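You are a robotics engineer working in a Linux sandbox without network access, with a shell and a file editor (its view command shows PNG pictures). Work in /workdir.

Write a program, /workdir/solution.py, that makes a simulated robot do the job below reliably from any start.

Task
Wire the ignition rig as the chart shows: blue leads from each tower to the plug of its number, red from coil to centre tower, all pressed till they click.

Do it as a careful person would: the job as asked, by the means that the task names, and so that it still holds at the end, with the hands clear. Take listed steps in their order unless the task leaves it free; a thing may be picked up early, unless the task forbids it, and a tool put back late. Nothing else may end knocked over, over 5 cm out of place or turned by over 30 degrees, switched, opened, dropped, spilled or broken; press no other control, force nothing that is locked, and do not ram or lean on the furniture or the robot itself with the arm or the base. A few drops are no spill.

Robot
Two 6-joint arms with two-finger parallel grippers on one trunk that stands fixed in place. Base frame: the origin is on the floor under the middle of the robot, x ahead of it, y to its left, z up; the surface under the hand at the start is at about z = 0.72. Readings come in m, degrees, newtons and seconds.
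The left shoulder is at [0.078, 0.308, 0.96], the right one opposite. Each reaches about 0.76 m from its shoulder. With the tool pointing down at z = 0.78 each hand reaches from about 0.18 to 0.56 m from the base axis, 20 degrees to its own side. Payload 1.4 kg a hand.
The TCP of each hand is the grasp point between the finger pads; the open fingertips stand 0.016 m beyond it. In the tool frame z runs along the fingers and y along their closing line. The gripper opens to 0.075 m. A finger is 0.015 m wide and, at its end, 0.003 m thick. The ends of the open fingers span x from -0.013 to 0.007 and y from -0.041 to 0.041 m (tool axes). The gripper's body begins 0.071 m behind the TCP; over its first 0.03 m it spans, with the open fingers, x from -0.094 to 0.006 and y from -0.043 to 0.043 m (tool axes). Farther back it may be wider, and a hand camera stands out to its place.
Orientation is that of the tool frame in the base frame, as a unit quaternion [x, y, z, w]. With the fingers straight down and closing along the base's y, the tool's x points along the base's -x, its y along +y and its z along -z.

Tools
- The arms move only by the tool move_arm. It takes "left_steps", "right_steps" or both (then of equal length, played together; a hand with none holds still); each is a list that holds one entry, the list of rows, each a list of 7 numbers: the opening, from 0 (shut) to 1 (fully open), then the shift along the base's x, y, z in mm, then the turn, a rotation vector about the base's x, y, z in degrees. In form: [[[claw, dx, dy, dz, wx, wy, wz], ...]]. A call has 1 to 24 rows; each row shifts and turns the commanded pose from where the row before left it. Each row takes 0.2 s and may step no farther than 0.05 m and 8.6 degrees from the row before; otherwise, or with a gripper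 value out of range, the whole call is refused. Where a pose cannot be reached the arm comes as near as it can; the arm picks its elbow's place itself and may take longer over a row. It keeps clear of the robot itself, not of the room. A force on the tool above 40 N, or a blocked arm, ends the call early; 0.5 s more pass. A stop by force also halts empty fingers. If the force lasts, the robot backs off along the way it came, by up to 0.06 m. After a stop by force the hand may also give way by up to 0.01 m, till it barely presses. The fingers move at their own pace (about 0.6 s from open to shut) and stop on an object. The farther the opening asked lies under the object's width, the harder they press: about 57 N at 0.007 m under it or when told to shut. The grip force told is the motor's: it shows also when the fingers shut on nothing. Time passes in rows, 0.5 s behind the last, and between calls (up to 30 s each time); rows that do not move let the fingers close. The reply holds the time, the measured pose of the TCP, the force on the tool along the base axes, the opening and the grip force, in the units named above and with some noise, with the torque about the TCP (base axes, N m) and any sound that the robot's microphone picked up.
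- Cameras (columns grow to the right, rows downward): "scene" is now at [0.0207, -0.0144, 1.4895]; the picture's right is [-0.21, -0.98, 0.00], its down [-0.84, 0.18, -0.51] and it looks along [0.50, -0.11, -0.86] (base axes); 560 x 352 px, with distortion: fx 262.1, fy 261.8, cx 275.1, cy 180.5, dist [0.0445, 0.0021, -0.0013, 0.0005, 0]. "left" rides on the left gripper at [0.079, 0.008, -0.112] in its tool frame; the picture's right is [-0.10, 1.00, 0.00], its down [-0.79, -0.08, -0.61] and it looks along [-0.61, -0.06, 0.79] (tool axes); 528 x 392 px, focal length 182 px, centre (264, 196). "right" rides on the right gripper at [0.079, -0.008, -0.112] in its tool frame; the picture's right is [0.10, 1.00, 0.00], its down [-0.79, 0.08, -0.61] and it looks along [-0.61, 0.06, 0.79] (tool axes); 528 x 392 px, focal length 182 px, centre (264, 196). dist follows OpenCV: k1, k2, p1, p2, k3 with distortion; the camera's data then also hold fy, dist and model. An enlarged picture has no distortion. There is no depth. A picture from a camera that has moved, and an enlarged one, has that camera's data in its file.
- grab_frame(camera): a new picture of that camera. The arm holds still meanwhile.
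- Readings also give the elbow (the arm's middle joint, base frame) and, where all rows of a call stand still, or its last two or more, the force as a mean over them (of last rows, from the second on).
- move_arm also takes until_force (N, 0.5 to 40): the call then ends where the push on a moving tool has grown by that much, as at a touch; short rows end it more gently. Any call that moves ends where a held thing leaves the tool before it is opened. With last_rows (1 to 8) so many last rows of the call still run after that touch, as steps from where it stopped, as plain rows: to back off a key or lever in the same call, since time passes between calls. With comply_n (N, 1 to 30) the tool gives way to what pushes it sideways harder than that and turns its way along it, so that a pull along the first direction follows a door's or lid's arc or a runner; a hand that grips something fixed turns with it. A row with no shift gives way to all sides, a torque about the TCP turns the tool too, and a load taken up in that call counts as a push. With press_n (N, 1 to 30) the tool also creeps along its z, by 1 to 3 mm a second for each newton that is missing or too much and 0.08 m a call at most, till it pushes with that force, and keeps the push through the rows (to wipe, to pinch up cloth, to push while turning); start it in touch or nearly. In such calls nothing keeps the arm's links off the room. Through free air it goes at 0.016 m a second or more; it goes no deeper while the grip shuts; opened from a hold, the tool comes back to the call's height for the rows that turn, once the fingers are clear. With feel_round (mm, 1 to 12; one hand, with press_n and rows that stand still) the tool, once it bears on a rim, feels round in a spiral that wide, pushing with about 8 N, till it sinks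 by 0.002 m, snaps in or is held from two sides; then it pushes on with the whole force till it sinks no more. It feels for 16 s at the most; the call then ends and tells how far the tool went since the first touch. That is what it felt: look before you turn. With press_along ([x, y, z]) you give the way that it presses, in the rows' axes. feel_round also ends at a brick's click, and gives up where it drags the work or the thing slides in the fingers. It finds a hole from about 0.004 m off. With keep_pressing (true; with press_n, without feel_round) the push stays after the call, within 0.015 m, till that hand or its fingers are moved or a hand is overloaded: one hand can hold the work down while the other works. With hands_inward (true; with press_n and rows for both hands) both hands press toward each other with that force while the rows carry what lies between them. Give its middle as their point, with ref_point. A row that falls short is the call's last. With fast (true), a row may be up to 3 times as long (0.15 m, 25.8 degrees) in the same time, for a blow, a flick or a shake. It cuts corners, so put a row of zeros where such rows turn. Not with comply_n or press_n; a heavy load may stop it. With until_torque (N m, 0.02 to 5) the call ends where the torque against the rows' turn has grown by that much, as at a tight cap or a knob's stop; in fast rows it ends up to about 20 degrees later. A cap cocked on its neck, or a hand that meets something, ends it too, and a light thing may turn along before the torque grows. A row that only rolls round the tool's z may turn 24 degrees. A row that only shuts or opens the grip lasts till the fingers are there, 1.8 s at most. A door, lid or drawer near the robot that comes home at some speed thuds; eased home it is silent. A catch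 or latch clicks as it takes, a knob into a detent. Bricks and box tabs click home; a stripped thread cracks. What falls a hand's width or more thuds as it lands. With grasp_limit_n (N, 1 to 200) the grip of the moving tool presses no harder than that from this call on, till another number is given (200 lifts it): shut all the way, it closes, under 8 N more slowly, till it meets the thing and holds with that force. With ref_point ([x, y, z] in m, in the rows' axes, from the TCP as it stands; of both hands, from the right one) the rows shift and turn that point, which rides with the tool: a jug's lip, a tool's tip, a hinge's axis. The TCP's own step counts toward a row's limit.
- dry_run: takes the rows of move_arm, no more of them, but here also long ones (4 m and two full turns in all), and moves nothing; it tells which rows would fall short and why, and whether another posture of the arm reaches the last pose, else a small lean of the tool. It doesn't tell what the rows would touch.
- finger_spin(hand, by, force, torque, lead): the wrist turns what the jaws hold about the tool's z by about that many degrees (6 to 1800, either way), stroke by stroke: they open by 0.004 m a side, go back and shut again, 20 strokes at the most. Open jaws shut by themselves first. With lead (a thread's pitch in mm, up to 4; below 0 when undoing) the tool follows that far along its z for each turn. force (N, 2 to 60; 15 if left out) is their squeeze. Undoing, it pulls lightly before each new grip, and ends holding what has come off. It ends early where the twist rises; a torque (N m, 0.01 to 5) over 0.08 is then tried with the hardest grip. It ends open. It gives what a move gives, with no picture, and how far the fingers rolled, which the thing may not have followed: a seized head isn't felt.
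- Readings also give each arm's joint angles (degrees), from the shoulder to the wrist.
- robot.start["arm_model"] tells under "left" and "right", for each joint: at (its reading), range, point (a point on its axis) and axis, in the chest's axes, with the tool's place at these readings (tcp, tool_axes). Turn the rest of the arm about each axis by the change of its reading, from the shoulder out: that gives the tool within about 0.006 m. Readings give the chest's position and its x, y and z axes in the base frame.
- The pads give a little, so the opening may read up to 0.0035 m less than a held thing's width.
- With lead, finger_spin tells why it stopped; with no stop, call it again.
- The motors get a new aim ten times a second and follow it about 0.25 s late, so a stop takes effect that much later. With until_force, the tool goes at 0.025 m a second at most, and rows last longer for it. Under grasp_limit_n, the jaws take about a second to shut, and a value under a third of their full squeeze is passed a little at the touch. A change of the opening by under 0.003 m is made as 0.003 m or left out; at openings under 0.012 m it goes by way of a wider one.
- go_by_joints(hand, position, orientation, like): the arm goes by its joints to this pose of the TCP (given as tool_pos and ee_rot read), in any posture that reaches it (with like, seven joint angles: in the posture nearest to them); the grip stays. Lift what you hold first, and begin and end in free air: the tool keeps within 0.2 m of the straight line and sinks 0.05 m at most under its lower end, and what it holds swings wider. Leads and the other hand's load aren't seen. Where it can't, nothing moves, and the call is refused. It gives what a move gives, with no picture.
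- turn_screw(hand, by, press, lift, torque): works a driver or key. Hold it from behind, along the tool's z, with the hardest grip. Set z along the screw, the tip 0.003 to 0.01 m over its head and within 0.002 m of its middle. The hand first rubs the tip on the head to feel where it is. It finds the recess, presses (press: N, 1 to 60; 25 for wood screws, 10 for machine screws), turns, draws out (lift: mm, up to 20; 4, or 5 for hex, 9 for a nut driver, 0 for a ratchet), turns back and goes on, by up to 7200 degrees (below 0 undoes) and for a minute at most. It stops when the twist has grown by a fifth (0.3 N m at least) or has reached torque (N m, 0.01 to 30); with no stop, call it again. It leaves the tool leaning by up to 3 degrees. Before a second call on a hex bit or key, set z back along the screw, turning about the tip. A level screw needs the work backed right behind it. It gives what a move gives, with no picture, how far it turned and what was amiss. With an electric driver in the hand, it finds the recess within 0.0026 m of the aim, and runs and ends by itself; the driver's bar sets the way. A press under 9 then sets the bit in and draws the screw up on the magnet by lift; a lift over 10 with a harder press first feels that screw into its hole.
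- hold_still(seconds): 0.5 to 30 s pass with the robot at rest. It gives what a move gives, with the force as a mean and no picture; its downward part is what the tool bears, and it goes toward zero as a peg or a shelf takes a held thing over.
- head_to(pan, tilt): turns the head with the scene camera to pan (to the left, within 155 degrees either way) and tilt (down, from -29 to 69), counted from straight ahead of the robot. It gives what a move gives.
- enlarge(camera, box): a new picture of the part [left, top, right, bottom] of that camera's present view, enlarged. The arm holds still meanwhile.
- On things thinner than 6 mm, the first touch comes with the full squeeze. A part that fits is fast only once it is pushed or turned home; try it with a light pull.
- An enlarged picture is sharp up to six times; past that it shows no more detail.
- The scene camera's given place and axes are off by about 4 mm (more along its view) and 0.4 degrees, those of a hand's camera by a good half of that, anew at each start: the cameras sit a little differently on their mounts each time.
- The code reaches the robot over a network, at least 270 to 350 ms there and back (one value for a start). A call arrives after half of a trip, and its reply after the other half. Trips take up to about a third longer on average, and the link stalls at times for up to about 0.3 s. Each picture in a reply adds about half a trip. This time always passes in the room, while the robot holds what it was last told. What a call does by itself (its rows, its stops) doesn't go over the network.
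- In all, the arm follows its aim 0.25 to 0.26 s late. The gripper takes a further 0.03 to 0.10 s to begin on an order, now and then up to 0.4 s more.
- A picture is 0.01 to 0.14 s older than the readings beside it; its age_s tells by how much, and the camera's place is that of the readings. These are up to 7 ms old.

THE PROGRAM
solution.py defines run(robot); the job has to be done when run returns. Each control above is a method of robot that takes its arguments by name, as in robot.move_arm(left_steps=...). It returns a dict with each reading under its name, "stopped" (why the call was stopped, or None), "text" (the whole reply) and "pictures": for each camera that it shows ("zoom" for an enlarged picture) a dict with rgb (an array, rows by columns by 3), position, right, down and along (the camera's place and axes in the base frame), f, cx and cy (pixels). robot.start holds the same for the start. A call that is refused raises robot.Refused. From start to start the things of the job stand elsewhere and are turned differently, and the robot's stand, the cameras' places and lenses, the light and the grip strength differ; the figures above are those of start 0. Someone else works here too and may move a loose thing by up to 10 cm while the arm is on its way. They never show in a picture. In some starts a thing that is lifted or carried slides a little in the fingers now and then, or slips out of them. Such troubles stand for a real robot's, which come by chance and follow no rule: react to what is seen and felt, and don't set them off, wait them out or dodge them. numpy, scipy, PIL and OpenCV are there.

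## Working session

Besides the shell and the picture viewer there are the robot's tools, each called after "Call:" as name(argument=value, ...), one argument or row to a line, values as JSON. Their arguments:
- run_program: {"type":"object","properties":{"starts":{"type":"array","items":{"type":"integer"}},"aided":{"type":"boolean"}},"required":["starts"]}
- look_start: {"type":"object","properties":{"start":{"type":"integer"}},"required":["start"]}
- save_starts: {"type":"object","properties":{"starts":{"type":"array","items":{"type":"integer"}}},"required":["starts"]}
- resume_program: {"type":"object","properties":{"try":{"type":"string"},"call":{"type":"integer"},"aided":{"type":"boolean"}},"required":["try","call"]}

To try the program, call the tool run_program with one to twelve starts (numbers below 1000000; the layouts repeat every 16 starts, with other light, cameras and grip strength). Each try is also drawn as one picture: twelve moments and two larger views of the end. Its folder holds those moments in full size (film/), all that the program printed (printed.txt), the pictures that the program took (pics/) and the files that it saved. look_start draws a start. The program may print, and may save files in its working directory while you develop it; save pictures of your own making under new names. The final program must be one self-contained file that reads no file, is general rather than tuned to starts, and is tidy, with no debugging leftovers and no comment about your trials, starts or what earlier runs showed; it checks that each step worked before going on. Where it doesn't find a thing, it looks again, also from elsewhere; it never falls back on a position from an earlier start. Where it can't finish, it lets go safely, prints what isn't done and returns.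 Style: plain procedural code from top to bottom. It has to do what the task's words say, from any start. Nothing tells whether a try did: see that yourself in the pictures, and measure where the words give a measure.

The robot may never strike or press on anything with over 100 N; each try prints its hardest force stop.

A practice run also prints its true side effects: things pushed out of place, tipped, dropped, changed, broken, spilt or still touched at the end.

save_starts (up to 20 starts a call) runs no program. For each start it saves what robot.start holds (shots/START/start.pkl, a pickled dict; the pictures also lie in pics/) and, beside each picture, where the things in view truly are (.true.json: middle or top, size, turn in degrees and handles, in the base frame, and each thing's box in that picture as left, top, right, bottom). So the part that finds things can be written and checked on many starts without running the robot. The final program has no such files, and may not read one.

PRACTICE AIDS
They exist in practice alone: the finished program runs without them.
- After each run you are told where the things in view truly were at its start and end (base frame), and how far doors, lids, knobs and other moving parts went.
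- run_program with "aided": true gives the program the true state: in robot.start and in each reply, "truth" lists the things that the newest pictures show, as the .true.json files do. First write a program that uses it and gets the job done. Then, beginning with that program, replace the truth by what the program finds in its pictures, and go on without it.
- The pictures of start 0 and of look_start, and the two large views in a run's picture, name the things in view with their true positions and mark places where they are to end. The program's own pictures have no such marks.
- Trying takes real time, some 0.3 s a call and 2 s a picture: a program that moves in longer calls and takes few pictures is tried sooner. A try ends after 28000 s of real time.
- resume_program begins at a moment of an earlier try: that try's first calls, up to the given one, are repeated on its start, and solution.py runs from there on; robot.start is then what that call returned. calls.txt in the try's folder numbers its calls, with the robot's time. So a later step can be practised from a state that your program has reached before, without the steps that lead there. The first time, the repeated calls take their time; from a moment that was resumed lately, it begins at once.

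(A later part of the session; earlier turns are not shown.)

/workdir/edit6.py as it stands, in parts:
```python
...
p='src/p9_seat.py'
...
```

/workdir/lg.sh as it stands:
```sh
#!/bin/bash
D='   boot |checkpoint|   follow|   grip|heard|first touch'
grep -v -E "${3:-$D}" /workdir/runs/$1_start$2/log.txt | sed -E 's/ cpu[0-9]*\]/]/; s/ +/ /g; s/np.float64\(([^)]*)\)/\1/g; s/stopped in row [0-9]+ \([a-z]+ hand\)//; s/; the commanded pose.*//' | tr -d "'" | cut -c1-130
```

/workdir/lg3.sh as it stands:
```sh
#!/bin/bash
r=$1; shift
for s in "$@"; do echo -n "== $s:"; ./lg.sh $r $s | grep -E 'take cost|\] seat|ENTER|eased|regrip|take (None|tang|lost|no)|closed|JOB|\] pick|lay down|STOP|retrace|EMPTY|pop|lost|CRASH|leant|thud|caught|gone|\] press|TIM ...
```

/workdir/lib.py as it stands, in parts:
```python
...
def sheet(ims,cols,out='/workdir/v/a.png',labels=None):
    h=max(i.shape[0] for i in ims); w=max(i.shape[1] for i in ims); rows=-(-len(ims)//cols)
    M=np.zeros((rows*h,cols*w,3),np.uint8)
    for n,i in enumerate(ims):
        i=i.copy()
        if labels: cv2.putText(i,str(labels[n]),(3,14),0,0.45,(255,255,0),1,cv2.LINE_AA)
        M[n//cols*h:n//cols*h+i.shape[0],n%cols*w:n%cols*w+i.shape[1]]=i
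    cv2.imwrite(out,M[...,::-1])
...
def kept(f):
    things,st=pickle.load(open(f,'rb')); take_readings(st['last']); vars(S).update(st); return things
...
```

```bash
cd /workdir; grep -E "clings" runs/040_start*/log.txt | sed -E 's/runs.040_start//; s/.log.txt//; s/ cpu[0-9]*\]/]/; s/ +/ /g' | cut -c1-90; ./lg3.sh 040 84 86 87 88 89 90 91 92 93 94 95 | cut -c1-2200
```

```text
84:[398 921s] clings 4 []
84:[1208 2604s] clings 4 []
85:[998 1975s] clings 4 []
85:[1263 2492s] clings 4 []
85:[1325 2670s] clings 4 []
85:[1715 3462s] clings 1 [0. 0. 0. 0. 0. 0. 0. 0. 0. 0. 0. 0. 0. 0. 0. 0. 0. 0. 0. 0. 0. 0
85:[2007 4078s] clings 4 []
85:[2229 4541s] clings 4 []
85:[2337 4770s] clings 4 []
87:[228 609s] clings 4 []
88:[1672 3237s] clings 4 [0.03 0.02 0.13 0. 0.04]
88:[1680 3255s] clings 4 [0.11]
88:[1689 3276s] clings 4 [0.05]
89:[826 1668s] clings 4 []
89:[885 1836s] clings 4 []
89:[1191 2479s] clings 4 []
90:[121 323s] clings 4 [0.04 0.02 0.02 0.02 0.02]
90:[189 491s] clings 4 []
90:[1129 2167s] clings 4 []
91:[419 832s] clings 4 []
91:[1883 3278s] clings 4 [0.01 0. ]
91:[2159 3756s] clings 4 []
== 84: @60 pick L blue -2.3 [0.2 0.07 0.8 ] @73 JOB1 t0.2  OK t4.1g tinf t4.0  OK @163 RP1 10,-10 3.6 l-50 ETeT @186 LT1 10,-10 2.7 l-58 ETeF p0.7 @243 pick L blue -1.4 [0.07 0.18 0.76] @252 JOB2 t5.8 t2.1  OK t10.1g t20.4g t10.6g t18.7g t12.0g t19.4 t13.9g t13.7 @381 take no grip lay @422 pick L red 6.3 [0.11 0.27 0.77] @431 JOB, t4.9g t3.5  OK tinf t3.2  OK @532 Lcoil 80,170 6.4 l63 FAILTT retrace 674 681 @540 Lcoil 110,170 10.0 l62 EF FAILTF @597 Rcentre T50,150 11.7 l36 FAILFF @602 regrip R F 3.1 [36 14 8.] [-40 0.] [-0.9 0.4 -0.2] closed 0.0061  @629 regripped [-38 -6 2.] 0.0102 t0.3  OK @661 Lcoil 0,-10 7.4 l22 EF FAILTF @716 Lcoil 30,-10 10.5 l21 EF FAILTF @779 Lcoil -30,-10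 13.4 l15 ETeF p.5 @816 Rcentre T-30,-10 3.7 l-38 ETeT @871 pick L blue 2.9 [0.09 0.3 0.74] @880 JOB2 t1.4  OK t3.8g t2.7  OK @961 RP2 -50,110 5.1 l38 ETeT @980 LT2 -50,110 4.5 l-51 ETeF p0.7 @1047 pick R blue 2.0 [ 0.01 -0.34 0.74] @1062 JOB5 t5.2 t1.6  OK t11.0 t16.6g t11.1 t13.1 t10.8g t13.9 t14.5 t12.9 @1190 take no grip lay @1222 pick L blue -0.5 [0.1 0.17 0.74] @1230 JOB5 t1.6  OK tinf t17.6g t13.7 t14.3 t13.1 t14.1 t11.7  OK @1364 RT5 -100,170 5.9 l37 ETeT @1382 regrip L T 2.1 [139 9 20.] [ 0 10.] [-0.9 -0.4 -0.2] closed 0.0058  @1411 regripped [-10 -11 3.] 0.0106 @1413 LP5 -100,170 1.1 l-10 ETeF p0.2 @1446 STOP  42 N p0.2 p0.2 @1521 pick L blue 3.3 [ 0.18 -0.16 0.77] @1525 pick missed @1537 pick L blue 3.5 [ 0.12 -0.3 0.74] @1551 JOB6 t4.1  OK @1592 regrip R F 2.2 [-81 -5 7.] [-20 30.] [-0.7 -0.3 -0.6] closed 0.0061  @1624 regripped [-30 -35 14.] 0.0102 t0.8  OK @1654 LT6 10,50 2.7 l42 ETeF p0.6 @1713 RP6 10,50 2.2 l-30 ETeT @1782 pick L blue 4.9 [ 0.04 -0.2 0.74] @1793 JOB3 t4.1  OK t1.2  OK @1869 RP3 50,30 4.3 l-81 @1873 LT3 50,40 4.7 l31 ETeF p0.4 @1911 regrip R T 1.3 [-87 -16 15.] [-40 10.] [-0.9 -0.4 0.3] closed 0.0157 closed 0.0157 closed 0.0157 @1938 regripped [-86 -15 15.] 0.0096 @1939 RP3 50,10 5.3 l-86 ETeT @1977 pick L blue 0.8 [ 0.04 -0.22 0.73] @1989 JOB4 t4.5  OK @2025 regrip R F 2.4 [60 -8 -4.] [-40 10.] [-0.6 0.8 -0.2] closed 0.0061  @2067 regripped [-48 2 2.] 0.0099 t10.3g t8.7 t9.7 t6.7  OK @2123 RT4 -10,-10 6.9 l-48 ETeF p1.6 @2170 regrip L T 1.0 [-81 -0 6.] 
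== 86: @58 pick R blue 1.3 [ 0.19 -0.19 0.75] @68 JOB1 t0.3 leanL4 leanL4 leanL4 leanL4 leanL4 leanL4 closed 0.0 leanL4 retrace 480 538 t1.5  OK t5.3 t5.1  OK @168 LT1 0,-50 6.0 l45 ETeT @188 regrip R T 1.1 [ 98 -12 -16.] [20 20.] [-0.7 0.3 -0.6] closed 0.0154 closed 0.0059  @229 regripped [ 6 -29 -2.] 0.0106 @230 RP1 0,-30 1.0 l6 ETeF p0.2 @284 pick L blue 1.1 [0.09 0.29 0.74] @298 JOB2 t2.1  OK t2.5  OK @372 RP2 -120,-30 7.6 l-73 @377 LT2 -150,-110 7.8 l-82 ET @397 STOP : the arm was blockedeF p4.3 @416 regrip R T 0.7 [-84 -26 24.] [-20 10.] [-0.6 -0.8 -0.2] closed 0.0059  @450 regripped [-22 -24 2.] 0.0099 @452 RP2 -150,20 2.5 l-22 ETeF p0.3 @502 STOP  42 N p0.2 @549 pick L blue 1.5 [0.16 0.29 0.75] @561 JOB5 t0.3  OK t1.3  OK @641 LP5 -140,130 2.2 l-49 ETeF p1.3 @673 RT5 -140,130 1.0 l1 ETeF p0.3 @732 pick L blue 0.5 [0.14 0.24 0.74] @746 JOB6 t4.9 t5.8g t4.0  OK t5.4 t4.4g t3.9  OK @862 RT6 60,90 5.8 l46 ETeF p0.7 @894 regrip L T 1.2 [81 17 9.] [30 10.] [-0.9 0.4 0.3] closed 0.0154 closed 0.0154 closed 0.0152 @920 regripped [86 16 12.] 0.0099 @920 regrip L T 0.8 [86 16 12.] [20 20.] [-0.9 0.4 -0.2] closed 0.0059  @952 regripped [ 25 -17 -1.] 0.011 @953 LP6 60,90 1.1 l25 EF FAILTF @975 LP6 0,90 3.2 l23 ETeF p0.5 @1031 pick L red 1.1 [0.09 0.3 0.73] @1041 JOB, t5.4g t2.7  OK tinf t2.7  OK @1124 Lcentre T20,70 3.3 l51 EF FAILTF @1188 Lcentre T50,60 5.9 l43 ETeT @1224 Rcoil 50,60 2.2 l40 ETeT @1261 pick R blue 1.1 [ 0.02 -0.26 0.77] @1270 JOB3 t2.9  OK t3.6g t2.2  OK @1354 LP3 -170,120 3.6 l-50 ETeT @1373 RT3 -170,120 2.7 l39 ETeF p0.9 @1437 pick R blue 0.3 [ 0.16 -0.27 0.74] @1446 JOB4 t3.4   OK t3.7  OK @1528 RT4 -10,-10 2.8 l-59 ETeF p0.8 @1596 LP4 -10,-10 1.1 l49 ETeT
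== 87: @69 pick R blue 1.1 [-0.05 -0.24 0.75] @78 JOB1 t4.3  OK t7.3g t6.9g tinf t5.7g tinf t12.9g tinf t7.0 retrace 482 483 @211 take no grip lay @241 pick L blue 1.3 [0.18 0.28 0.75] @255 JOB1 t1.5  OK t0.7  OK @324 LT1 40,50 2.2 l39 ETeF p2.2 @359 RP1 40,100 2.7 l33 ETeF p0.9 @411 pick L blue 2.7 [0.05 0.18 0.76] @426 JOB2 t0.3  OK t9.3g t7.5g t7.1 t14.1g t5.4  OK @538 RP2 -140,120 6.3 l26 ETeF p0.6 @572 regrip L T 0.9 [ 6 -20 -1.] [-30 10.] [-0.2 0.8 -0.6] closed 0.0061  @601 regripped [-31 -10 0.] 0.0112 @603 LT2 -140,120 1.8 l-31 ETeF p1.1 @655 pick L blue 1.2 [0.1 0.22 0.74] @663 JOB5 t4.7g t4.4g t5.3  OK @717 regrip R F 2.7 [157 -3 -4.] [30 10.] [-0.9 0.4 0.3] @735 regripped [157 -2 -5.] 0.0099 @735 regrip R F 2.7 [157 -2 -5.] [30 10.] [-0.9 0.4 0.3] @758 regripped [157 -3 -4.] 0.0099 @758 regrip R F 2.6 [157 -3 -4.] [30 10.] [-0.9 0.4 0.3] closed 0.016 closed 0.0055  @794 regripped [ 31 -21 1.] 0.0104 t11.6g tinf t12.2 t3.1  OK @857 RT5 50,110 2.9 l31 ETeT @889 LP5 50,110 2.7 l5 EF FAILTF @907 LP5 -40,110 4.7 l1 ETeT @960 pick L blue -1.0 [0.12 0.18 0.77] @970 JOB6 t2.9g t1.7  retrace 466 479 t2.3  OK t3.7g t4.8  OK @1101 RT6 70,90 6.4 l39 ETeF p0.6 @1138 regrip L T 1.4 [-98 0 1.] [ 0 20.] [-0.6 -0.8 -0.2] closed 0.0063  @1172 regripped [ 12 -21 2.] 0.0106 @1173 LP6 60,90 1.3 l12 ETeT @1210 pick L red 0.0 [0.05 0.26 0.73] @1223 JOB, t3.2g t2.1  OK t0.7  OK @1299 Lcentre T-20,-70 2.7 l47 EF FAILTF @1359 Lcoil 30,-50 6.6 l46 ETeT @1379 Rcentre T30,-50 5.5 l-43 ETeF p0.6 @1453 STOP  46 N @1478 pick R blue 0.1 [ 0.11 -0.26 0.74] @1486 JOB3 t5.6g t3.8g t5.1  OK @1535 regrip L F 2.9 [-140 13 -18.] [40 20.] [-0.9 0.4 -0.2] closed 0.0061  @1573 regripped [ 48 -28 -14.] 0.0104 tinf tinf t7.4 tinf t8.0 closed 0.0086 closed 0.0086  OK @1662 LT3 60,110 4.4 l48 EF FAILTF @1721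 LT3 10,40 7.3 l44 ETeT @1740 RP3 10,40 3.0 l56 EF FAILTF @1793 RP3 10,80 5.8 l46 @1794 regrip R T 0.9 [ 48 -22 -7.] [10 20.] [-0.8 0 -0.6] closed 0.0 @1824 regripped [ 45 -25 -8.] 0.0087 @1826 RP3 10,80 4.6 l45 ETeF p0.7 @1879 pick R blue 0.1 [ 0.04 -0.19 0.73] @1889 JOB4 t2.2  OK t4.9 t5.0  OK @1963 LP4 20,-20 5.8 l63 ETeF p2.1 @2006 regrip R T 1.2 [98 -8 -7.] [ 0 20.] [-0.6 0.8 -0.2] closed 
== 88: @53 pick R blue 0.8 [ 0.13 -0.23 0.79] @63 JOB1 t2.2  OK t1.3  OK @143 RP1 -100,-60 3.0 l-48 ETeF p0.8 @180 LT1 -100,-60 2.0 l-25 ETeF p0.7 @235 pick L red 2.0 [-0.06 0.17 0.77] @246 JOB, t2.0   OK t0.9  OK @325 Rcentre T-130,-30 4.3 l-47 ETeF p0.9 @373 Lcoil -150,-30 3.6 l-51 ETeT @422 pick R blue 3.9 [ 0.16 -0.23 0.75] @431 JOB2 t0.3  OK t10.1 t12.2g t5.2  OK @524 LT2 -100,-60 1.8 l-27 ETeF p0.6 @562 RP2 -100,-40 1.8 l6 EF FAILTF @578 RP2 -100,20 4.4 l4 EF FAILTF @594 RP2 -100,120 6.6 l2 ETeF p0.3 @664 pick L blue 5.1 [0.17 0.27 0.75] @674 JOB5 t4.8 t0.1  OK t9.6g t6.5 t5.8  OK @775 RT5 -140,130 4.9 l11 EF FAILTF @790 RP5 -150,140 7.5 l2 ETeT @807 regrip L T 1.5 [95 -7 -9.] [-20 10.] [-0.9 0.4 -0.2] closed 0.0059  @840 regripped [-25 -22 10.] 0.0098 @842 LT5 -140,140 3.9 l-25 ETeF p0.6 @900 pick L blue 0.0 [0.08 0.28 0.73] @908 JOB6 t0.6  OK t1.8  OK @981 RT6 -20,20 1.4 l-32 ETeF p0.5 @1020 LP6 -20,20 0.9 l7 EF FAILTF @1036 LP6 60,20 3.2 l3 ETeF p0.2 @1092 pick R blue 0.1 [ 0.1 -0.29 0.73] @1102 JOB3 t1.2  OK t6.5 t5.9 t9.2 t6.0  OK @1213 LT3 10,-10 5.3 l39 EF FAILTF @1233 LT3 70,110 6.7 l44 EF FAILTF @1257 regrip L F 1.7 [43 16 4.] [40 0.] [-0.1 0.5 -0.9] closed 0.0062  @1297 regripped [46 -3 0.] 0.0098 t6.8g t3.9  OK @1345 LT3 10,-10 8.3 l46 ETeF p0.6 @1385 RP3 10,-10 4.0 l-81 @1387 regrip R T 1.1 [-89 6 -6.] [-20 10.] [-1 0 -0.2] closed 0.0 @1403 regripped [-90 8 -8.]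 0.0101 @1403 regrip R T 0.7 [-90 8 -8.] [-10 20.] [-0.7 -0.3 -0.6] closed 0.0059  @1435 regripped [-12 -30 1.] 0.0104 @1436 RP3 10,-10 0.5 l-12 ETeF p0.3 @1493 pick L blue 0.1 [0.01 0.22 0.73] @1502 JOB4 t1.2  OK t0.8   OK @1581 RT4 -10,-10 1.8 l-49 EF FAILTF @1605 RT4 -10,-70 3.3 l-45 EF FAILTF @1624 RT4 -10,-10 7.7 l-45 EF FAILTF lay @1712 STOP  touch @1735 pick R blue 0.1 [-0.05 -0.19 0.73] @1743 JOB4 t4.4g t2.7  OK tinf tinf t4.9g t8.2 t2.8  OK @1858 LP4 -70,120 7.8 l-22 ETeT @1880 regrip R T 0.8 [-58 -26 19.] [-10 20.] [-0.7 -0.3 -0.6] closed 0.0059  @1913 regripped [ -2 -23 7.] 0.0098 @1914 RT4 -70,-70 4.9 l-2 ETeF p0.3
== 89: @67 pick L blue 0.7 [0.13 0.16 0.74] @78 JOB1 t0.8 closed 0.01 OK t0.4 closed 0.01 OK @143 RP1 -10,-20 1.9 l-51 ETeF p1.0 @179 LT1 -10,-20 1.1 l42 ETeF p0.7 @248 pick L blue 0.1 [0.17 0.21 0.75] @262 JOB2 t1.4  OK t2.5g t3.8  OK @344 RP2 -130,140 6.5 l37 ETeF p1.0 @375 regrip L T 1.3 [-84 -6 -1.] [-30 20.] [-0.5 0.2 -0.9] closed 0.0 @397 regripped [-92 -5 -2.] 0.0102 @397 regrip L T 0.9 [-92 -5 -2.] [-10 20.] [-0.8 0 -0.6] closed 0.0059 closed 0.0124 @429 regripped [-11 -23 7.] 0.0109 @431 LT2 -130,140 0.9 l-11 ETeF p0.4 @556 pick L blue 2.9 [0.07 0.27 0.73] @564 JOB5 t2.4  OK t0.9  OK @628 LP5 70,100 2.5 l31 ETeF p1.4 p0.7 @730 RT5 70,100 2.2 l49 ETeF p0.7 @782 pick R blue 2.0 [ 0.09 -0.23 0.79] @791 JOB6 @808 take tangled lay @840 pick R blue 0.3 [ 0.05 -0.28 0.74] @851 JOB6 @868 take tangled lay @911 pick L red 3.9 [0 0.31 0.73] @920 JOB, t9.4g t4.3  OK t1.2  OK @1004 Lcoil 70,140 3.5 l20 EF FAILTF @1076 Rcoil 10,140 8.5 l50 ETeT @1094 Lcentre T10,140 4.6 l15 ETeF p0.6 @1146 pick R blue 1.1 [-0.01 -0.25 0.79] @1158 JOB6 @1174 take tangled lay @1204 pick R blue 0.5 [ 0.2 -0.24 0.76] @1213 JOB6 t3.3  OK @1252 regrip L F 1.3 [18 16 2.] [ 0 20.]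 [-0.6 -0.8 -0.2] closed 0.006  @1284 regripped [ 9 -22 -4.] 0.0094 t0.3 closed 0.0086 closed 0.0076  OK @1331 RT6 -10,-10 0.9 l3 ETeF p0.4 @1391 STOP  43 N p0.3 @1412 STOP  40 N p0.4 u u @1450 STOP  43 N u @1453 STOP  43 N @1455 STOP  47 N closed 0.0 u u u  u u u closed 0.0082 FAILTF @1538 RT6 -20,20 4.1 l-10 FAILTF @1538 lost R 0.0072 t6.8g t5.1  OK @1581 LP6 10,-40 9.8 l9 EF FAILTF @1640 LP6 -110,80 12.9 l-0 ETeF p0.2 @1672 regrip R T 1.8 [118 3 1.] [30 10.] [-1 0 -0.2] closed 0.0 @1698 regripped [135 5 -2.] 0.0089 @1698 regrip R T 1.3 [135 5 -2.] [30 10.] [-1 0 -0.2] closed 0.0061  @1735 regripped [ 28 -27 -5.] 0.0107 @1737 RT6 -110,80 4.1 l28 ETeF p0.7 @1789 pick R blue 2.4 [-0.01 -0.21 0.83] @1799 JOB3 t1.3  OK t0.0  OK @1870 LT3 30,0 1.1 l-0 ETeT @1889 RP3 30,0 0.8 l-7 ETeF p0.2 u u u  @1961 STOP : the torque grew by the amount asked @1984 pick R blue 0.0 [ 0.16 -0.25 0.77] @1998 JOB4 t0.7  OK t0.5 closed 0.01 OK @2070 RT4 -20,-10 1.0 l-45 EF FAILTF @2090 RT4 -20,-70 2.5 l-45 ETeF p1.0 @2128 LP4 -20,-70 0.5 l
== 90: @57 pick L blue -2.1 [-0.05 0.13 0.77] @68 JOB1 t10.2 @103 take tangled lay @145 pick L blue 4.1 [0.08 0.19 0.73] @155 JOB1 @173 take tangled lay @213 pick L blue 2.6 [0.07 0.26 0.76] @223 pick missed @234 pick L blue 3.0 [0.21 0.23 0.76] @244 JOB1 t1.2  OK t3.6g t1.6  OK @320 RP1 -20,-20 4.8 l19 ETeF p0.2 @355 regrip L T 1.3 [13 16 -1.] [30 30.] [-0.6 0.7 0.3] closed 0.0061  @390 regripped [ -0 -32 5.] 0.0092 @391 LT1 -40,-20 2.1 l-0 @393 LT1 -50,-20 3.3 l-0 FAILFF @393 regrip L T 0.5 [ -0 -31 5.] [30 30.] [-0.7 -0.3 -0.6] closed 0.0061 closed 0.0088  @439 regripped [ 25 -29 -10.] 0.0102 @440 LT1 -20,-20 2.5 l25 ETeF p0.8 @504 pick L blue -1.9 [0.17 0.17 0.77] @514 JOB2 t0.2  OK t5.4g t5.2  OK @597 RP2 -100,-90 6.2 l-35 ETeF p0.7 @640 regrip L T 2.1 [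 79 -11 -10.] [-30 10.] [-1 0 -0.2] closed 0.0 @662 regripped [88 -9 -9.] 0.0102 @662 regrip L T 1.8 [88 -9 -9.] [-20 20.] [-0.8 0 -0.6] closed 0.0061  @692 regripped [-19 -30 5.] 0.0105 @694 LT2 -100,-90 1.9 l-19 ETeF p0.6 @760 pick R blue 1.8 [0.02 0.17 0.74] @772 JOB5 t0.3  OK t7.2g t4.3  OK @856 RT5 -140,130 2.6 l33 EF FAILTF @907 RT5 -130,160 5.5 l39 EF FAILTF @959 LT5 -160,140 9.5 l-31 ETeF p1.4 @1004 RP5 -160,140 3.2 l43 EF FAILTF @1018 RP5 -160,80 5.2 l42 EF FAILTF @1071 regrip R T 0.9 [43 8 4.] [20 20.] [-0.2 -0.8 -0.6] closed 0.0061  @1116 regripped [ 40 -15 -17.] 0.0075 @1118 RP5 -160,40 7.5 l40 FAILTF @1118 lost R 0.0071 u u u  t4.6g t3.4  OK @1209 RT5 -50,40 14.1 l-19 EF FAILTF @1268 RT5 -140,100 16.1 l-15 ETeF p0.5 @1310 LP5 -140,100 8.4 l-9 ETeT @1360 pick R blue 2.5 [ 0.16 -0.19 0.76] @1368 JOB6 t0.1  OK t4.3g t2.6  OK @1451 RT6 40,90 2.4 l63 ETeF p0.8 @1522 LP6 40,90 1.2 l-11 ETeF p0.4 @1597 pick L red 0.3 [0.16 0.28 0.75] @1606 pick missed @1617 pick L red 1.7 [0.14 0.33 0.73] @1627 JOB, t6.3g t0.4  OK t7.5 tinf t6.6 tinf t7.9  OK @1747 Rcoil -40,-30 5.3 l8 ETeF p.2 @1812 regrip L T 2.2 [159 3 -15.] [40 10.] [-1 0 -0.2] closed 0.0061  @1848 regripped [ 59 -22 -5.] 0.0109 @1849 Lcentre T-30,-30 2.8 l59 EF FAILTF @1867 Lcentre T50,-30 4.1 l57 EF FAILTF @1919 regrip L T 1.0 [ 49 -22 -10.] [-20 20.] [-0.6 0.8 -0.2] closed 0.0061  @1953 regripped [-18 -22 11.] 0.0105 @1955 Lcentre T-120,-30 4.4 
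== 91: @66 pick R blue -2.0 [-0.14 -0.12 0.8 ] @77 JOB1 t0.8  OK t2.7g t0.1  OK @146 LT1 -20,-30 0.9 l39 ETeF p0.9 @182 RP1 -20,-30 0.5 l3 ETeT @223 pick R blue 0.0 [ 0.1 -0.3 0.73] @237 JOB2 t3.5  OK t4.2  OK @309 LP2 40,-60 7.9 l40 FAILFF @311 LT2 -60,10 10.0 l40 ETeT @327 regrip R T 1.0 [-81 -2 -2.] [-10 20.] [-0.7 0.3 -0.6] closed 0.0 @349 regripped [-91 2 -3.] 0.0101 @349 regrip R T 0.8 [-91 2 -3.] [-20 20.] [-0.9 -0.4 -0.2] closed 0.006 closed 0.0139 closed 0.0 closed 0.0 u u u  t0.0  OK @480 LT2 -100,-80 2.6 l-5 ETeF p0.4 @518 RP2 -100,-60 2.6 l-3 ETeF p0.1 @578 pick L blue 1.2 [0.11 0.26 0.75] @592 JOB5 t3.7  OK t2.5  OK @661 LP5 -160,90 4.9 l-57 ET @680 STOP : the arm was blockedeF p1.1 @702 RT5 -160,90 3.3 l-29 @704 regrip R T 0.8 [-41 -33 8.] [ 0 20.] [-0.5 -0.6 -0.6] closed 0.0062  @742 regripped [ -1 -21 1.] 0.0098 @744 RT5 -160,120 1.6 l-1 ETeT @783 pick L blue 0.0 [0.05 0.23 0.75] @792 JOB6 t0.7  OK t4.4g t4.6  OK @869 RT6 -20,20 5.4 l-34 EF FAILTF @889 RP6 -40,50 8.9 l-44 ETeF p2.2 @926 STOP  42 N p1.8 @953 STOP  40 N p2.0 @974 STOP  42 N u u u  FAILTF @1007 RP6 -50,10 11.4 l-30 @1015 regrip L F 1.8 [-81 1 -1.] [-10 20.] [-0.6 -0.7 0.3] closed 0.006  @1049 regripped [-18 -2 -6.] 0.0108 t2.2g t0.6  OK @1091 LP6 -110,80 5.2 l-18 EF FAILTF @1148 LP6 10,110 8.3 l-2 ETeF p0.4 @1184 RT6 10,110 2.6 l30 ETeF p0.8 @1253 STOP  41 N @1277 pick L red 0.1 [0.16 0.32 0.74] @1292 JOB, t1.4  OK t0.1  OK @1367 Lcentre T30,50 2.7 l27 ETeT @1427 Rcoil 30,50 2.5 l53 @1429 Rcoil 30,60 2.0 l45 ETeT @1474 pick R blue 0.0 [-0.03 -0.25 0.79] @1485 JOB3 t1.2  OK t0.6  OK @1556 LT3 20,-10 1.4 l9 EF FAILTF @1574 LT3 -60,-10 3.6 l3 EF FAILTF @1641 LT3 -120,0 8.9 l2 @1645 RP3 -120,0 9.1 l-42 ETeF p0.8 @1679 regrip L T 0.8 [ -0 -27 0.] [20 20.] [-0.6 0.8 -0.2] closed 0.006  @1712 regripped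 [ 22 -18 -2.] 0.0106 @1713 LT3 10,0 5.5 l22 EF FAILTF @1736 regrip L T 0.4 [ 21 -19 -3.] [20 20.] [-0.6 0.8 -0.2] closed 0.006  @1770 regripped [ 31 -10 5.] 0.0106 @1771 LT3 10,0 6.9 l31 EF FAILTF @1819 LT3 70,0 8.7 l38 @1820 regrip L T 1.0 [34 -6 -1.] [10 30.] [-0.6 0.8 -0.2] closed 0.0062 closed 0.0149  @1871 regripped [ 46 -53 -5.] 0.0079 u u u  t3.7g t1.0  OK @1964 LT3 80,110 3.5 l31 EF 
== 92: @60 pick R blue -1.7 [ 0.14 -0.05 0.8 ] @72 JOB1 t1.6 closed 0.01 OK t0.1  OK @147 LT1 -60,40 2.1 l-49 ETeT @169 RP1 -60,40 1.3 l-20 ETeF p0.4 @227 pick R blue 0.5 [ 0.09 -0.23 0.78] @236 JOB2 t0.4  OK t2.3  OK @315 RP2 -100,-70 3.2 l-59 ETeF p2.3 p1.9 @391 LT2 -100,-70 1.8 l-29 ETeF p0.7 @445 pick R blue 1.0 [-0.1 0.02 0.75] @453 JOB5 t104.3 tinf t5.7g t4.3  @524 STOP  40 N retrace 60 61 OK tinf @534 STOP  40 N retrace 292 559 tinf tinf t3.7g t4.3  OK @595 LP5 -140,130 5.1 l-31 ETeF p0.8 @628 STOP  43 N p0.1 @648 regrip R T 1.6 [-83 -4 1.] [ 0 20.] [-0.7 0.3 -0.6] closed 0.0 @666 regripped [-90 -5 4.] 0.0095 @666 regrip R T 0.8 [-90 -5 4.] [ 0 20.] [-0.8 0 -0.6] closed 0.006  @698 regripped [ -1 -13 -1.] 0.0104 @700 RT5 -140,130 0.8 l-1 ETeF p0.3 u u u  u u u  u u u closed 0.01 u u u  @906 pick L blue 6.1 [0.13 0.31 0.73] @917 JOB6 t8.3g t0.0  OK t5.6 t4.1 closed 0.01 OK @1007 LP6 -20,10 4.0 l77 EF FAILTF @1065 RT6 60,90 6.4 l8 ETeT @1083 regrip L T 0.8 [85 -2 3.] [30 10.] [-0.9 0.4 0.3] closed 0.0145 closed 0.0056  @1117 regripped [ 41 -12 -2.] 0.0097 @1118 LP6 60,90 3.1 l41 ETeF p0.8 @1211 pick L red 3.1 [0.18 0.33 0.73] @1221 JOB, t1.3  OK t5.6g t0.6  OK @1312 Rcoil -50,-50 2.7 l-61 ETeT @1331 Lcentre T-50,-50 1.5 l-32 ETeF p0.5 @1397 pick R blue 6.0 [ 0.1 -0.32 0.73] @1411 JOB3 t2.0  OK t3.5  OK @1478 LT3 0,80 4.2 l61 ETeF p1.1 @1514 RP3 0,80 3.0 l60 ETeF p0.7 @1570 pick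 R blue -2.5 [ 0.17 -0.15 0.75] @1580 JOB4 @1583 STOP  46 N retrace 116 508 tinf t3.5  OK @1628 regrip L F 1.1 [-81 -9 4.] [-20 20.] [-0.6 -0.7 0.3] @1641 regripped [-87 -7 3.] 0.0104 t3.0g t0.4  OK @1681 LP4 -170,-10 5.7 l-87 @1684 RT4 -50,-20 6.2 l-42 ETeF p0.8 @1738 regrip L T 1.1 [-90 -6 4.] [-20 20.] [-0.8 0 -0.6] closed 0.006  @1772 regripped [-21 -30 4.] 0.0112 @1773 LP4 -50,-20 0.3 l-21 ETeT
== 93: @62 pick R blue -0.9 [ 0.11 -0.17 0.73] @73 JOB1 t4.7 t0.5  OK t2.1  OK @148 RP1 10,-50 3.5 l-63 ETeT @174 LT1 10,-50 1.8 l38 ETeT @236 pick R blue -2.9 [-0.05 -0.09 0.78] @247 JOB2 t0.1  OK t0.4  OK @312 LT2 -140,120 2.3 l-42 EF FAILTF @381 LT2 -100,-40 6.2 l-45 ETeF p0.8 @413 RP2 -100,-40 2.6 l20 FAILTF @416 RP2 -100,-10 5.8 l20 ETeF p0.4 @467 pick L blue 2.7 [-0.17 0.16 0.75] @478 JOB5 t4.5 t2.9  OK t0.8  OK @557 RT5 -130,160 3.6 l-27 ETeT @573 LP5 -130,160 1.7 l-50 ETeF p0.9 @637 pick L blue 6.2 [0.18 0.26 0.75] @647 JOB6 t3.0g t1.0  @690 STOP  47 N retrace 138 303 OK t11.8g t9.8 t6.5g t3.8 retrace 248 250 t6.0   OK @801 LP6 -20,20 2.1 l45 EF FAILTF @821 LP6 60,0 3.6 l45 EF FAILTF @842 RT6 -120,70 6.8 l-19 ETeF p0.2 @880 regrip L T 0.9 [ 43 -10 -9.] [ 0 20.] [-0.3 1 -0.2] closed 0.0062  @908 regripped [ 1 -38 -5.] 0.0098 @910 LP6 -120,70 2.9 l1 ETeF p0.2 @964 pick L red 2.6 [0 0.35 0.74] @973 JOB, t9.0g t6.2 t12.8 t4.0  OK t0.8  OK @1080 Lcoil 30,50 5.7 l64 ETeF p.6 p.6 p.7 u u u  FAILTF @1128 Lcentre T40,60 8.8 l72 ET @1156 STOP : the arm was blockedeF ET @1190 STOP : the arm was blockedeF p3.0 @1215 regrip R T 1.1 [81 -8 -8.] [20 20.] [-0.8 0 -0.6] closed 0.0059  @1245 regripped [ 32 -25 -7.] 0.0104 @1247 Rcoil 40,60 3.5 l32 ETeT @1296 pick L blue 3.6 [0.05 0.26 0.76] @1306 JOB3 t2.1  OK t0.0  OK @1374 RP3 10,-10 1.9 l-39 ETeF p0.9 @1411 LT3 10,-10 0.8 l19 ETeF p0.4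 @1473 pick R blue 5.6 [-0.01 -0.18 0.74] @1484 JOB4 t1.8  OK t10.1g t13.3 t9.6 t12.9 t10.1 t8.0  OK @1602 LP4 30,-10 5.3 l40 EF FAILTF @1671 LP4 60,-10 9.2 l43 ETeF p2.3 @1707 regrip R T 1.9 [135 12 12.] [10 20.] [-0.8 0 -0.6] closed 0.0062  @1739 regripped [10 0 -0.] 0.0092 @1740 RT4 60,-30 5.1 l10 FAILTF @1743 RT4 60,-60 8.5 l10 @1745 regrip R T 0.7 [ 9 3 -4.] [-40 10.] [-1 0 -0.2] closed 0.0062  @1779 regripped [-56 -17 -2.] 0.0101 @1780 RT4 60,0 4.1 l-56 EF FAILTF @1813 RT4 60,-60 5.9 l-45 ETeF p1.0
== 94: @65 pick R blue -1.2 [ 0.2 -0.16 0.77] @75 JOB1 t2.1 closed 0.01 OK @114 STOP  40 N retrace 245 504 tinf t3.9  OK @152 LT1 -60,40 6.2 l-38 ETeF p0.6 @217 regrip R T 1.0 [-81 -9 7.] [-10 20.] [-0.9 -0.4 -0.2] closed 0.006  @247 regripped [-21 -23 5.] 0.0104 @248 RP1 -60,40 1.4 l-21 ETeF p0.4 @303 pick R blue 0.2 [0.23 0.09 0.74] @315 JOB2 t1.7  OK t1.6  OK @388 LT2 -160,-110 3.7 l-63 EF FAILTF @444 LT2 -110,-40 6.2 l-43 ETeT @463 RP2 -110,-40 2.6 l-33 EF FAILTF @481 regrip R T 0.9 [-42 13 -4.] [20 10.] [-1 0 -0.2] closed 0.006  @512 regripped [ 20 -11 -4.] 0.0109 @513 RP2 -110,-100 3.1 l20 ETeF p0.7 @579 pick L red 3.5 [0.1 0.33 0.73] @588 JOB, t3.1  OK tinf t4.4g t4.2  OK @669 Rcoil -50,-40 2.4 l-53 ETeT @687 Lcentre T-50,-40 1.4 l5 ETeF p0.1 @743 pick L blue 2.9 [0.04 0.22 0.73] @753 JOB5 t110.0 t3.4g t2.7  @813 STOP  51 N retrace 213 348 OK t2.9g t1.6  OK @856 RT5 -140,130 2.3 l50 EF FAILTF @913 RT5 -140,100 7.2 l43 ETeF p0.8 @950 LP5 -140,100 3.6 l-49 ETeF p0.8 @1009 pick L blue 0.1 [0.06 0.33 0.74] @1017 JOB6 t0.4  OK t0.0  OK @1087 RT6 50,90 1.3 l-8 ETeF p0.4 @1124 LP6 50,90 0.9 l15 ETeF p0.2 @1174 pick R blue 0.0 [-0.02 -0.32 0.73] @1183 JOB3 t1.0  OK t8.7g t8.1 t7.7 t12.1 t7.0  OK @1299 LT3 10,-10 4.8 l29 ETeF p0.9 @1335 regrip R T 1.0 [-87 1 4.] [-30 10.]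 [-1 0 -0.2] closed 0.006  @1366 regripped [-41 -18 -2.] 0.01 @1367 RP3 10,10 1.0 l-41 ETeF p0.5 @1422 pick R blue 0.1 [ 0.13 -0.19 0.75] @1437 JOB4 t2.0  OK t2.2g tinf t0.1 closed 0.01 OK @1522 LP4 -10,-20 1.4 l60 EF FAILTF @1542 LP4 50,-20 2.9 l45 ETeF p1.3 @1579 RT4 50,-20 1.0 l-10 ETeF p0.2
== 95: @62 pick R blue -1.9 [-0.16 -0.15 0.74] @73 JOB1 t4.7g t1.3  OK t3.0  OK @159 LT1 -50,90 3.8 l-48 ETeT @177 RP1 -50,90 3.0 l48 ETeF p0.9 @242 pick L blue 0.0 [0.12 0.17 0.78] @255 JOB2 t0.0  OK t1.8g t0.3  OK @337 LT2 -140,120 2.2 l-29 ETeT @366 RP2 -140,120 1.7 l-12 ETeF p0.4 @439 pick L blue 3.1 [0.24 0.2 0.76] @450 JOB5 t3.3g t1.3  retrace 429 434 t1.6  OK t2.9g t2.8  OK @579 LP5 40,100 3.9 l60 ETeF p3.2 @612 RT5 40,100 2.8 l38 ETeF p0.6 @678 pick R blue 0.0 [ 0.08 -0.21 0.74] @686 JOB6 t2.0  OK t4.4  OK @761 LP6 -20,20 6.6 l-58 EF FAILTF @820 LP6 -130,60 9.8 l-52 ETeF ETeF p2.4 @906 STOP : the arm was blocked (hand on something outside) p1.9 @928 STOP  40 N @932 regrip R T 1.1 [ 85 -14 -3.] [30 20.] [-0.9 0.4 -0.2] closed 0.0061  @965 regripped [ 43 -14 -2.] 0.0102 @967 RT6 -130,60 2.0 l43 ETeF p0.5 @1029 pick L red 0.0 [0.1 0.29 0.74] @1037 JOB, t2.0  OK t2.3  OK @1111 Lcentre T-140,-70 2.7 l-49 ETeF p2.2 @1169 Rcoil -140,-70 2.0 l-40 ETeF p.0 @1231 pick R blue 0.1 [ 0.08 -0.29 0.73] @1241 JOB3 t4.9g t6.1g t4.8  OK @1301 regrip L F 1.4 [100 2 1.] [30 10.] [-0.5 0 -0.9] closed 0.0061  @1337 regripped [ 30 -10 -2.] 0.0112 tinf t4.2g t8.3g t4.4g t5.9  OK @1406 LT3 10,-10 6.4 l30 ETeF p1.0 @1455 regrip R T 1.0 [81 16 11.] [10 20.] [-0.7 -0.3 -0.6] closed 0.0061 closed 0.0125 @1486 regripped [ 8 -13 -3.] 0.0109 @1487 RP3 10,-10 0.6 l8 ETeF ETeF FAILTF @1604 RP3 10,-40 4.1 l0 ETeF p0.5 @1657 pick L blue 0.0 [0.1 0.32 0.73] @1669 JOB4 t5.3 t1.1 retrace 300 310 t1.2  OK t2.5  OK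 @1780 RT4 -30,-30 1.4 l-51 EF FAILTF @1799 RT4 -40,-90 2.8 l-45 ETeF p1.8 @1836 LP4 -40,-90 1.1 l36 ETeT
```

```bash
cd /workdir; p(){ echo "== $1"; ./lg.sh 040 $1 '   boot |checkpoint|   follow' | awk -F'[][ ]' -v a=$2 -v b=$3 '$2>=a && $2<=b'; }; p 92 515 540; p 93 683 695; p 94 105 118; p 94 805 816; p 92 1578 1586; p 86 80 100
```

```text
== 92
[515 1006s] closed 0.0109
[518 1006s] grip left [0.54 0.5 0.52] [-0.8 0.4 -0.7] [ 1. 1. -1.]
[518 1006s] plan cost 1.1
[519 1012s] hand over True cost 0.4 [-0.27 -0.03 0.05] [ 0.01 -0.05 0.09] 0.0
[521 1015s] way 599 0.056
[524 1031s] STOP : the force on the tool passed its limit at 40 N (the readings are fro
[524 1031s] retrace 60 61
[525 1033s] take None
[532 1044s] scan [] [] 
[533 1044s] in the way 0.0
[533 1044s] take cost inf
[534 1056s] STOP : the force on the tool passed its limit at 40 N (the readings are fro
[534 1056s] retrace 292 559
== 93
[684 1394s] closed 0.0104
[686 1394s] grip right [0.77 0.38] [ 0.6 -0.5 -0.8] [-1. -0. 1.]
[686 1394s] plan cost 1.4
[687 1400s] hand over True cost 0.6 [-0.13 0.08 -0.07] [0.08 0.01 0.05] -0.08
[690 1407s] STOP : the force on the tool passed its limit at 47 N (the readings are fro
[690 1407s] retrace 138 303
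[695 1424s] take None
== 94
[107 242s] closed 0.01
[108 242s] grip left [0.71] [ 0.2 -2.2 1.5] [-1. -1. -2.]
[108 242s] plan cost 2.2
[109 245s] hand over True cost 2.3 [-0.15 0.02 0.05] [-0.06 -0.01 0.08] 0.07
[111 248s] way 599 0.035
[111 248s] way 599 0.031
[111 248s] way 599 0.035
[111 248s] way 599 0.036
[111 248s] take None
[113 271s] way 122 0.001
[114 276s] STOP : the force on the tool passed its limit at 40 N (the readings are fro
[114 276s] retrace 245 504
[115 280s] way 599 0.024
[115 280s] way 599 0.033
[115 280s] way 599 0.029
[115 280s] way 599 0.028
[115 280s] way 599 0.024
[115 280s] way 599 0.029
[117 280s] in the way 0.0
[117 280s] take cost inf
[117 280s] way 203 0.003
== 94
[806 1560s] grip right [0.68 0.63 0.67] [-0. -0.6 -0.7] [-1. -2. -2.]
[806 1560s] plan cost 1.6
[807 1565s] hand over True cost 0.2 [0.12 0.06 0. ] [-0.05 0.02 0.08] -0.06
[809 1568s] way 563 0.01
[809 1568s] way 112 0.001
[813 1590s] STOP : the force on the tool passed its limit at 51 N (the readings are fro
[813 1590s] retrace 213 348
[815 1597s] take None
== 92
[1580 2994s] JOB ((tower 4, plug 4), blue)
[1583 3014s] STOP : the force on the tool passed its limit at 46 N (the readings are fro
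[1583 3014s] retrace 116 508
[1584 3017s] way 599 0.02
[1584 3017s] way 599 0.022
[1584 3017s] way 599 0.021
[1584 3017s] way 599 0.021
[1584 3017s] way 599 0.023
[1584 3017s] way 599 0.022
[1585 3017s] take cost inf
[1585 3017s] way 147 0.002
== 86
[80 186s] in the way 0.0
[80 186s] take cost 0.3 False [50. 30.]
[88 208s] {the left forearm leant on something, up to 4 N: }
[89 210s] {the left forearm leant on something, up to 4 N: }
[90 211s] {the left forearm leant on something, up to 4 N: }
[91 212s] {the left forearm leant on something, up to 4 N: }
[94 214s] {the left forearm leant on something, up to 4 N: }
[95 215s] {the left forearm leant on something, up to 4 N: }
[95 215s] closed 0.0
[96 217s] {the left forearm leant on something, up to 4 N: }
[97 219s] retrace 480 538
```

```bash
cd /workdir; cat > t136.py <<'E'
from lib import *
ims=[];lab=[]
for a in sys.argv[1:]:
    r,s,c=a.split(':')
    th=kept(glob.glob(f'runs/{r}_start{s}/keep_{int(c):04d}_cling.pkl')[0])
    for v in th[0]:
        ims.append(cv2.resize(v.rgb,None,fx=400/v.rgb.shape[1],fy=400/v.rgb.shape[1],interpolation=cv2.INTER_AREA)); lab.append(a)
sheet(ims,4,labels=lab)
E
python3 t136.py 040:88:1672 040:88:1680 040:88:1689 040:90:121
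```

```text
(no output)
```

View /workdir/v/a.png

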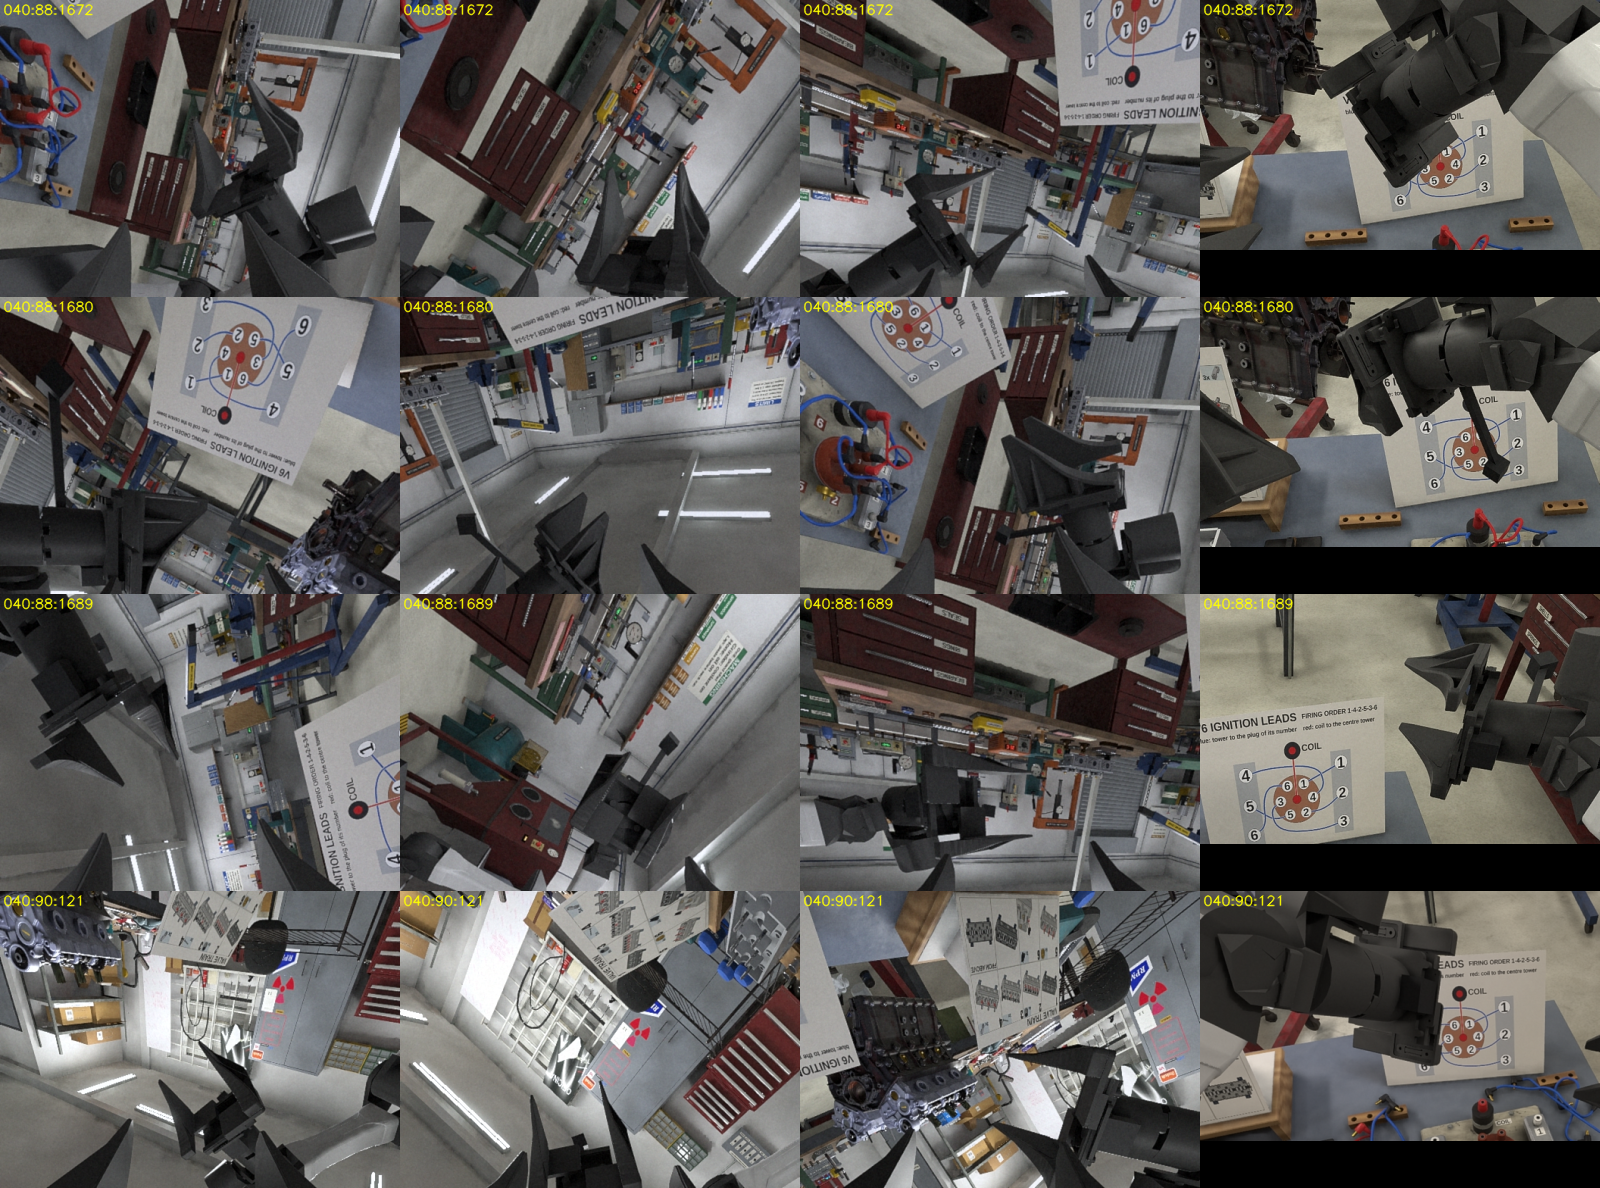

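```bash
cd /workdir; cat > t137.py <<'E'
import re,glob,collections,sys
rows=[]
for r in sys.argv[1:]:
  for f in sorted(glob.glob(f'runs/{r}_start*/log.txt')):
    L=open(f).read().split('\n')
    for i,l in enumerate(L):
        m=re.search(r'\] regrip (\w+) (\w+) cost ([\d.]+) \[([^]]*)\] \[([^]]*)\] \[([^]]*)\]',l)
        if not m: continue
        out=[]
        for k in L[i+1:i+80]:
            if 'turned' in k or 'regrip' in k or 'checkpoint' in k: break
            c=re.search(r'closed ([\d.]+)',k)
            if c: out.append(float(c.group(1)))
        lean=abs(float(m.group(4).split()[0])); p=[float(x) for x in m.group(6).split()]
        cl=lambda o:'ok' if .003<o<.008 else 'miss' if o<=.003 else 'barrel'
        rows.append((round(p[2],1),'<60' if lean<60 else '60-120' if lean<120 else '>120','>'.join(cl(o) for o in out) or 'none',f[5:16],l[:6],p))
for key in (0,1):
    t=collections.defaultdict(collections.Counter)
    for r in rows: t[r[key]][r[2]]+=1
    for k in sorted(t): print(k,dict(t[k]))
for r in rows:
    if r[2].startswith('miss'): print(r)
E
python3 t137.py 038 039 040; grep -n -E "^(PIN_|BARREL|TAIL_END|FINGER_BALLS|CABLE_LENGTH|TCP_FROM)" -A1 src/p*.py | cut -c1-220
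```

```text
-0.9 {'none': 4, 'miss': 5, 'ok': 13}
-0.6 {'ok': 55, 'miss': 11, 'none': 2, 'barrel>ok': 2}
-0.2 {'ok': 54, 'barrel>ok': 1, 'none': 3, 'miss': 9, 'barrel>barrel>ok': 1}
0.3 {'barrel>barrel>barrel': 14, 'ok': 10, 'miss': 3, 'none': 6, 'barrel>ok': 4, 'barrel>barrel>ok': 2}
60-120 {'ok': 59, 'barrel>barrel>barrel': 11, 'barrel>ok': 5, 'none': 7, 'miss': 21, 'barrel>barrel>ok': 1}
<60 {'ok': 61, 'none': 5, 'barrel>barrel>barrel': 2, 'miss': 2, 'barrel>ok': 1, 'barrel>barrel>ok': 1}
>120 {'miss': 5, 'ok': 12, 'none': 3, 'barrel>barrel>ok': 1, 'barrel>barrel>barrel': 1, 'barrel>ok': 1}
(-0.6, '>120', 'miss', '038_start61', '[239 6', [-0.7, 0.3, -0.6])
(-0.6, '>120', 'miss', '038_start61', '[259 6', [-0.7, -0.3, -0.6])
(-0.6, '60-120', 'miss', '038_start63', '[400 8', [-0.8, 0.0, -0.6])
(-0.9, '60-120', 'miss', '038_start63', '[1349 ', [-0.5, 0.0, -0.9])
(-0.6, '60-120', 'miss', '038_start64', '[1527 ', [-0.7, 0.3, -0.6])
(-0.6, '60-120', 'miss', '038_start64', '[1546 ', [-0.8, 0.0, -0.6])
(-0.2, '60-120', 'miss', '038_start65', '[760 1', [-0.9, -0.4, -0.2])
(0.3, '60-120', 'miss', '038_start67', '[1260 ', [-0.9, 0.4, 0.3])
(0.3, '60-120', 'miss', '038_start67', '[1279 ', [-0.9, 0.4, 0.3])
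(-0.2, '60-120', 'miss', '038_start67', '[1301 ', [-0.9, 0.4, -0.2])
(-0.9, '60-120', 'miss', '038_start68', '[810 1', [-0.5, 0.2, -0.9])
(-0.9, '60-120', 'miss', '038_start69', '[924 1', [-0.5, 0.2, -0.9])
(-0.9, '60-120', 'miss', '038_start69', '[946 1', [-0.5, 0.2, -0.9])
(0.3, '60-120', 'miss', '038_start70', '[1611 ', [-0.6, 0.7, 0.3])
(-0.6, '60-120', 'miss', '039_start73', '[380 7', [-0.8, 0.0, -0.6])
(-0.2, '60-120', 'miss', '039_start73', '[402 8', [-1.0, 0.0, -0.2])
(-0.6, '60-120', 'miss', '039_start73', '[1184 ', [-0.8, 0.0, -0.6])
(-0.6, '<60', 'miss', '039_start81', '[278 6', [-0.8, 0.0, -0.6])
(-0.2, '>120', 'miss', '040_start85', '[1642 ', [-0.9, -0.4, -0.2])
(-0.2, '>120', 'miss', '040_start85', '[1662 ', [-0.9, -0.4, -0.2])
(-0.2, '>120', 'miss', '040_start85', '[1683 ', [-0.9, -0.4, -0.2])
(-0.6, '<60', 'miss', '040_start87', '[1794 ', [-0.8, 0.0, -0.6])
(-0.2, '60-120', 'miss', '040_start88', '[1387 ', [-1.0, 0.0, -0.2])
(-0.9, '60-120', 'miss', '040_start89', '[375 7', [-0.5, 0.2, -0.9])
(-0.2, '60-120', 'miss', '040_start89', '[1672 ', [-1.0, 0.0, -0.2])
(-0.2, '60-120', 'miss', '040_start90', '[640 1', [-1.0, 0.0, -0.2])
(-0.6, '60-120', 'miss', '040_start91', '[327 7', [-0.7, 0.3, -0.6])
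(-0.6, '60-120', 'miss', '040_start92', '[648 1', [-0.7, 0.3, -0.6])
src/p1_head.py:25:TCP_FROM_WRIST = np.array([0.044, 0.0, 0.1663])
src/p1_head.py-26-FULL_OPENING = 0.075
--
src/p1_head.py:29:FINGER_BALLS = np.array([
src/p1_head.py-30-    [0.001, 0.0015, 0.0125, 0.0037], [-0.004, 0.0015, 0.0125, 0.0037],
--
src/p4_see.py:6:PIN_TIP = np.array([0.0, 0.0, 0.028])
src/p4_see.py:7:PIN_MIDDLE = np.array([0.0, 0.0, 0.02])
src/p4_see.py:8:TAIL_END = np.array([-0.023, 0.0, -0.0045])
src/p4_see.py-9-BOOT_TOP = np.array([0.0, 0.0, -0.012])
src/p4_see.py:10:BARREL_BASE = 0.012
src/p4_see.py-11-PITCH = 0.00025  # of the grid on which a socket's top is searched
--
src/p5_trace.py:6:CABLE_LENGTH = 0.3
src/p5_trace.py-7-STEP = 0.006
--
src/p9_seat.py:5:PIN_LENGTH = PIN_TIP[2] - BARREL_BASE
src/p9_seat.py-6-HOVER = 0.022
```

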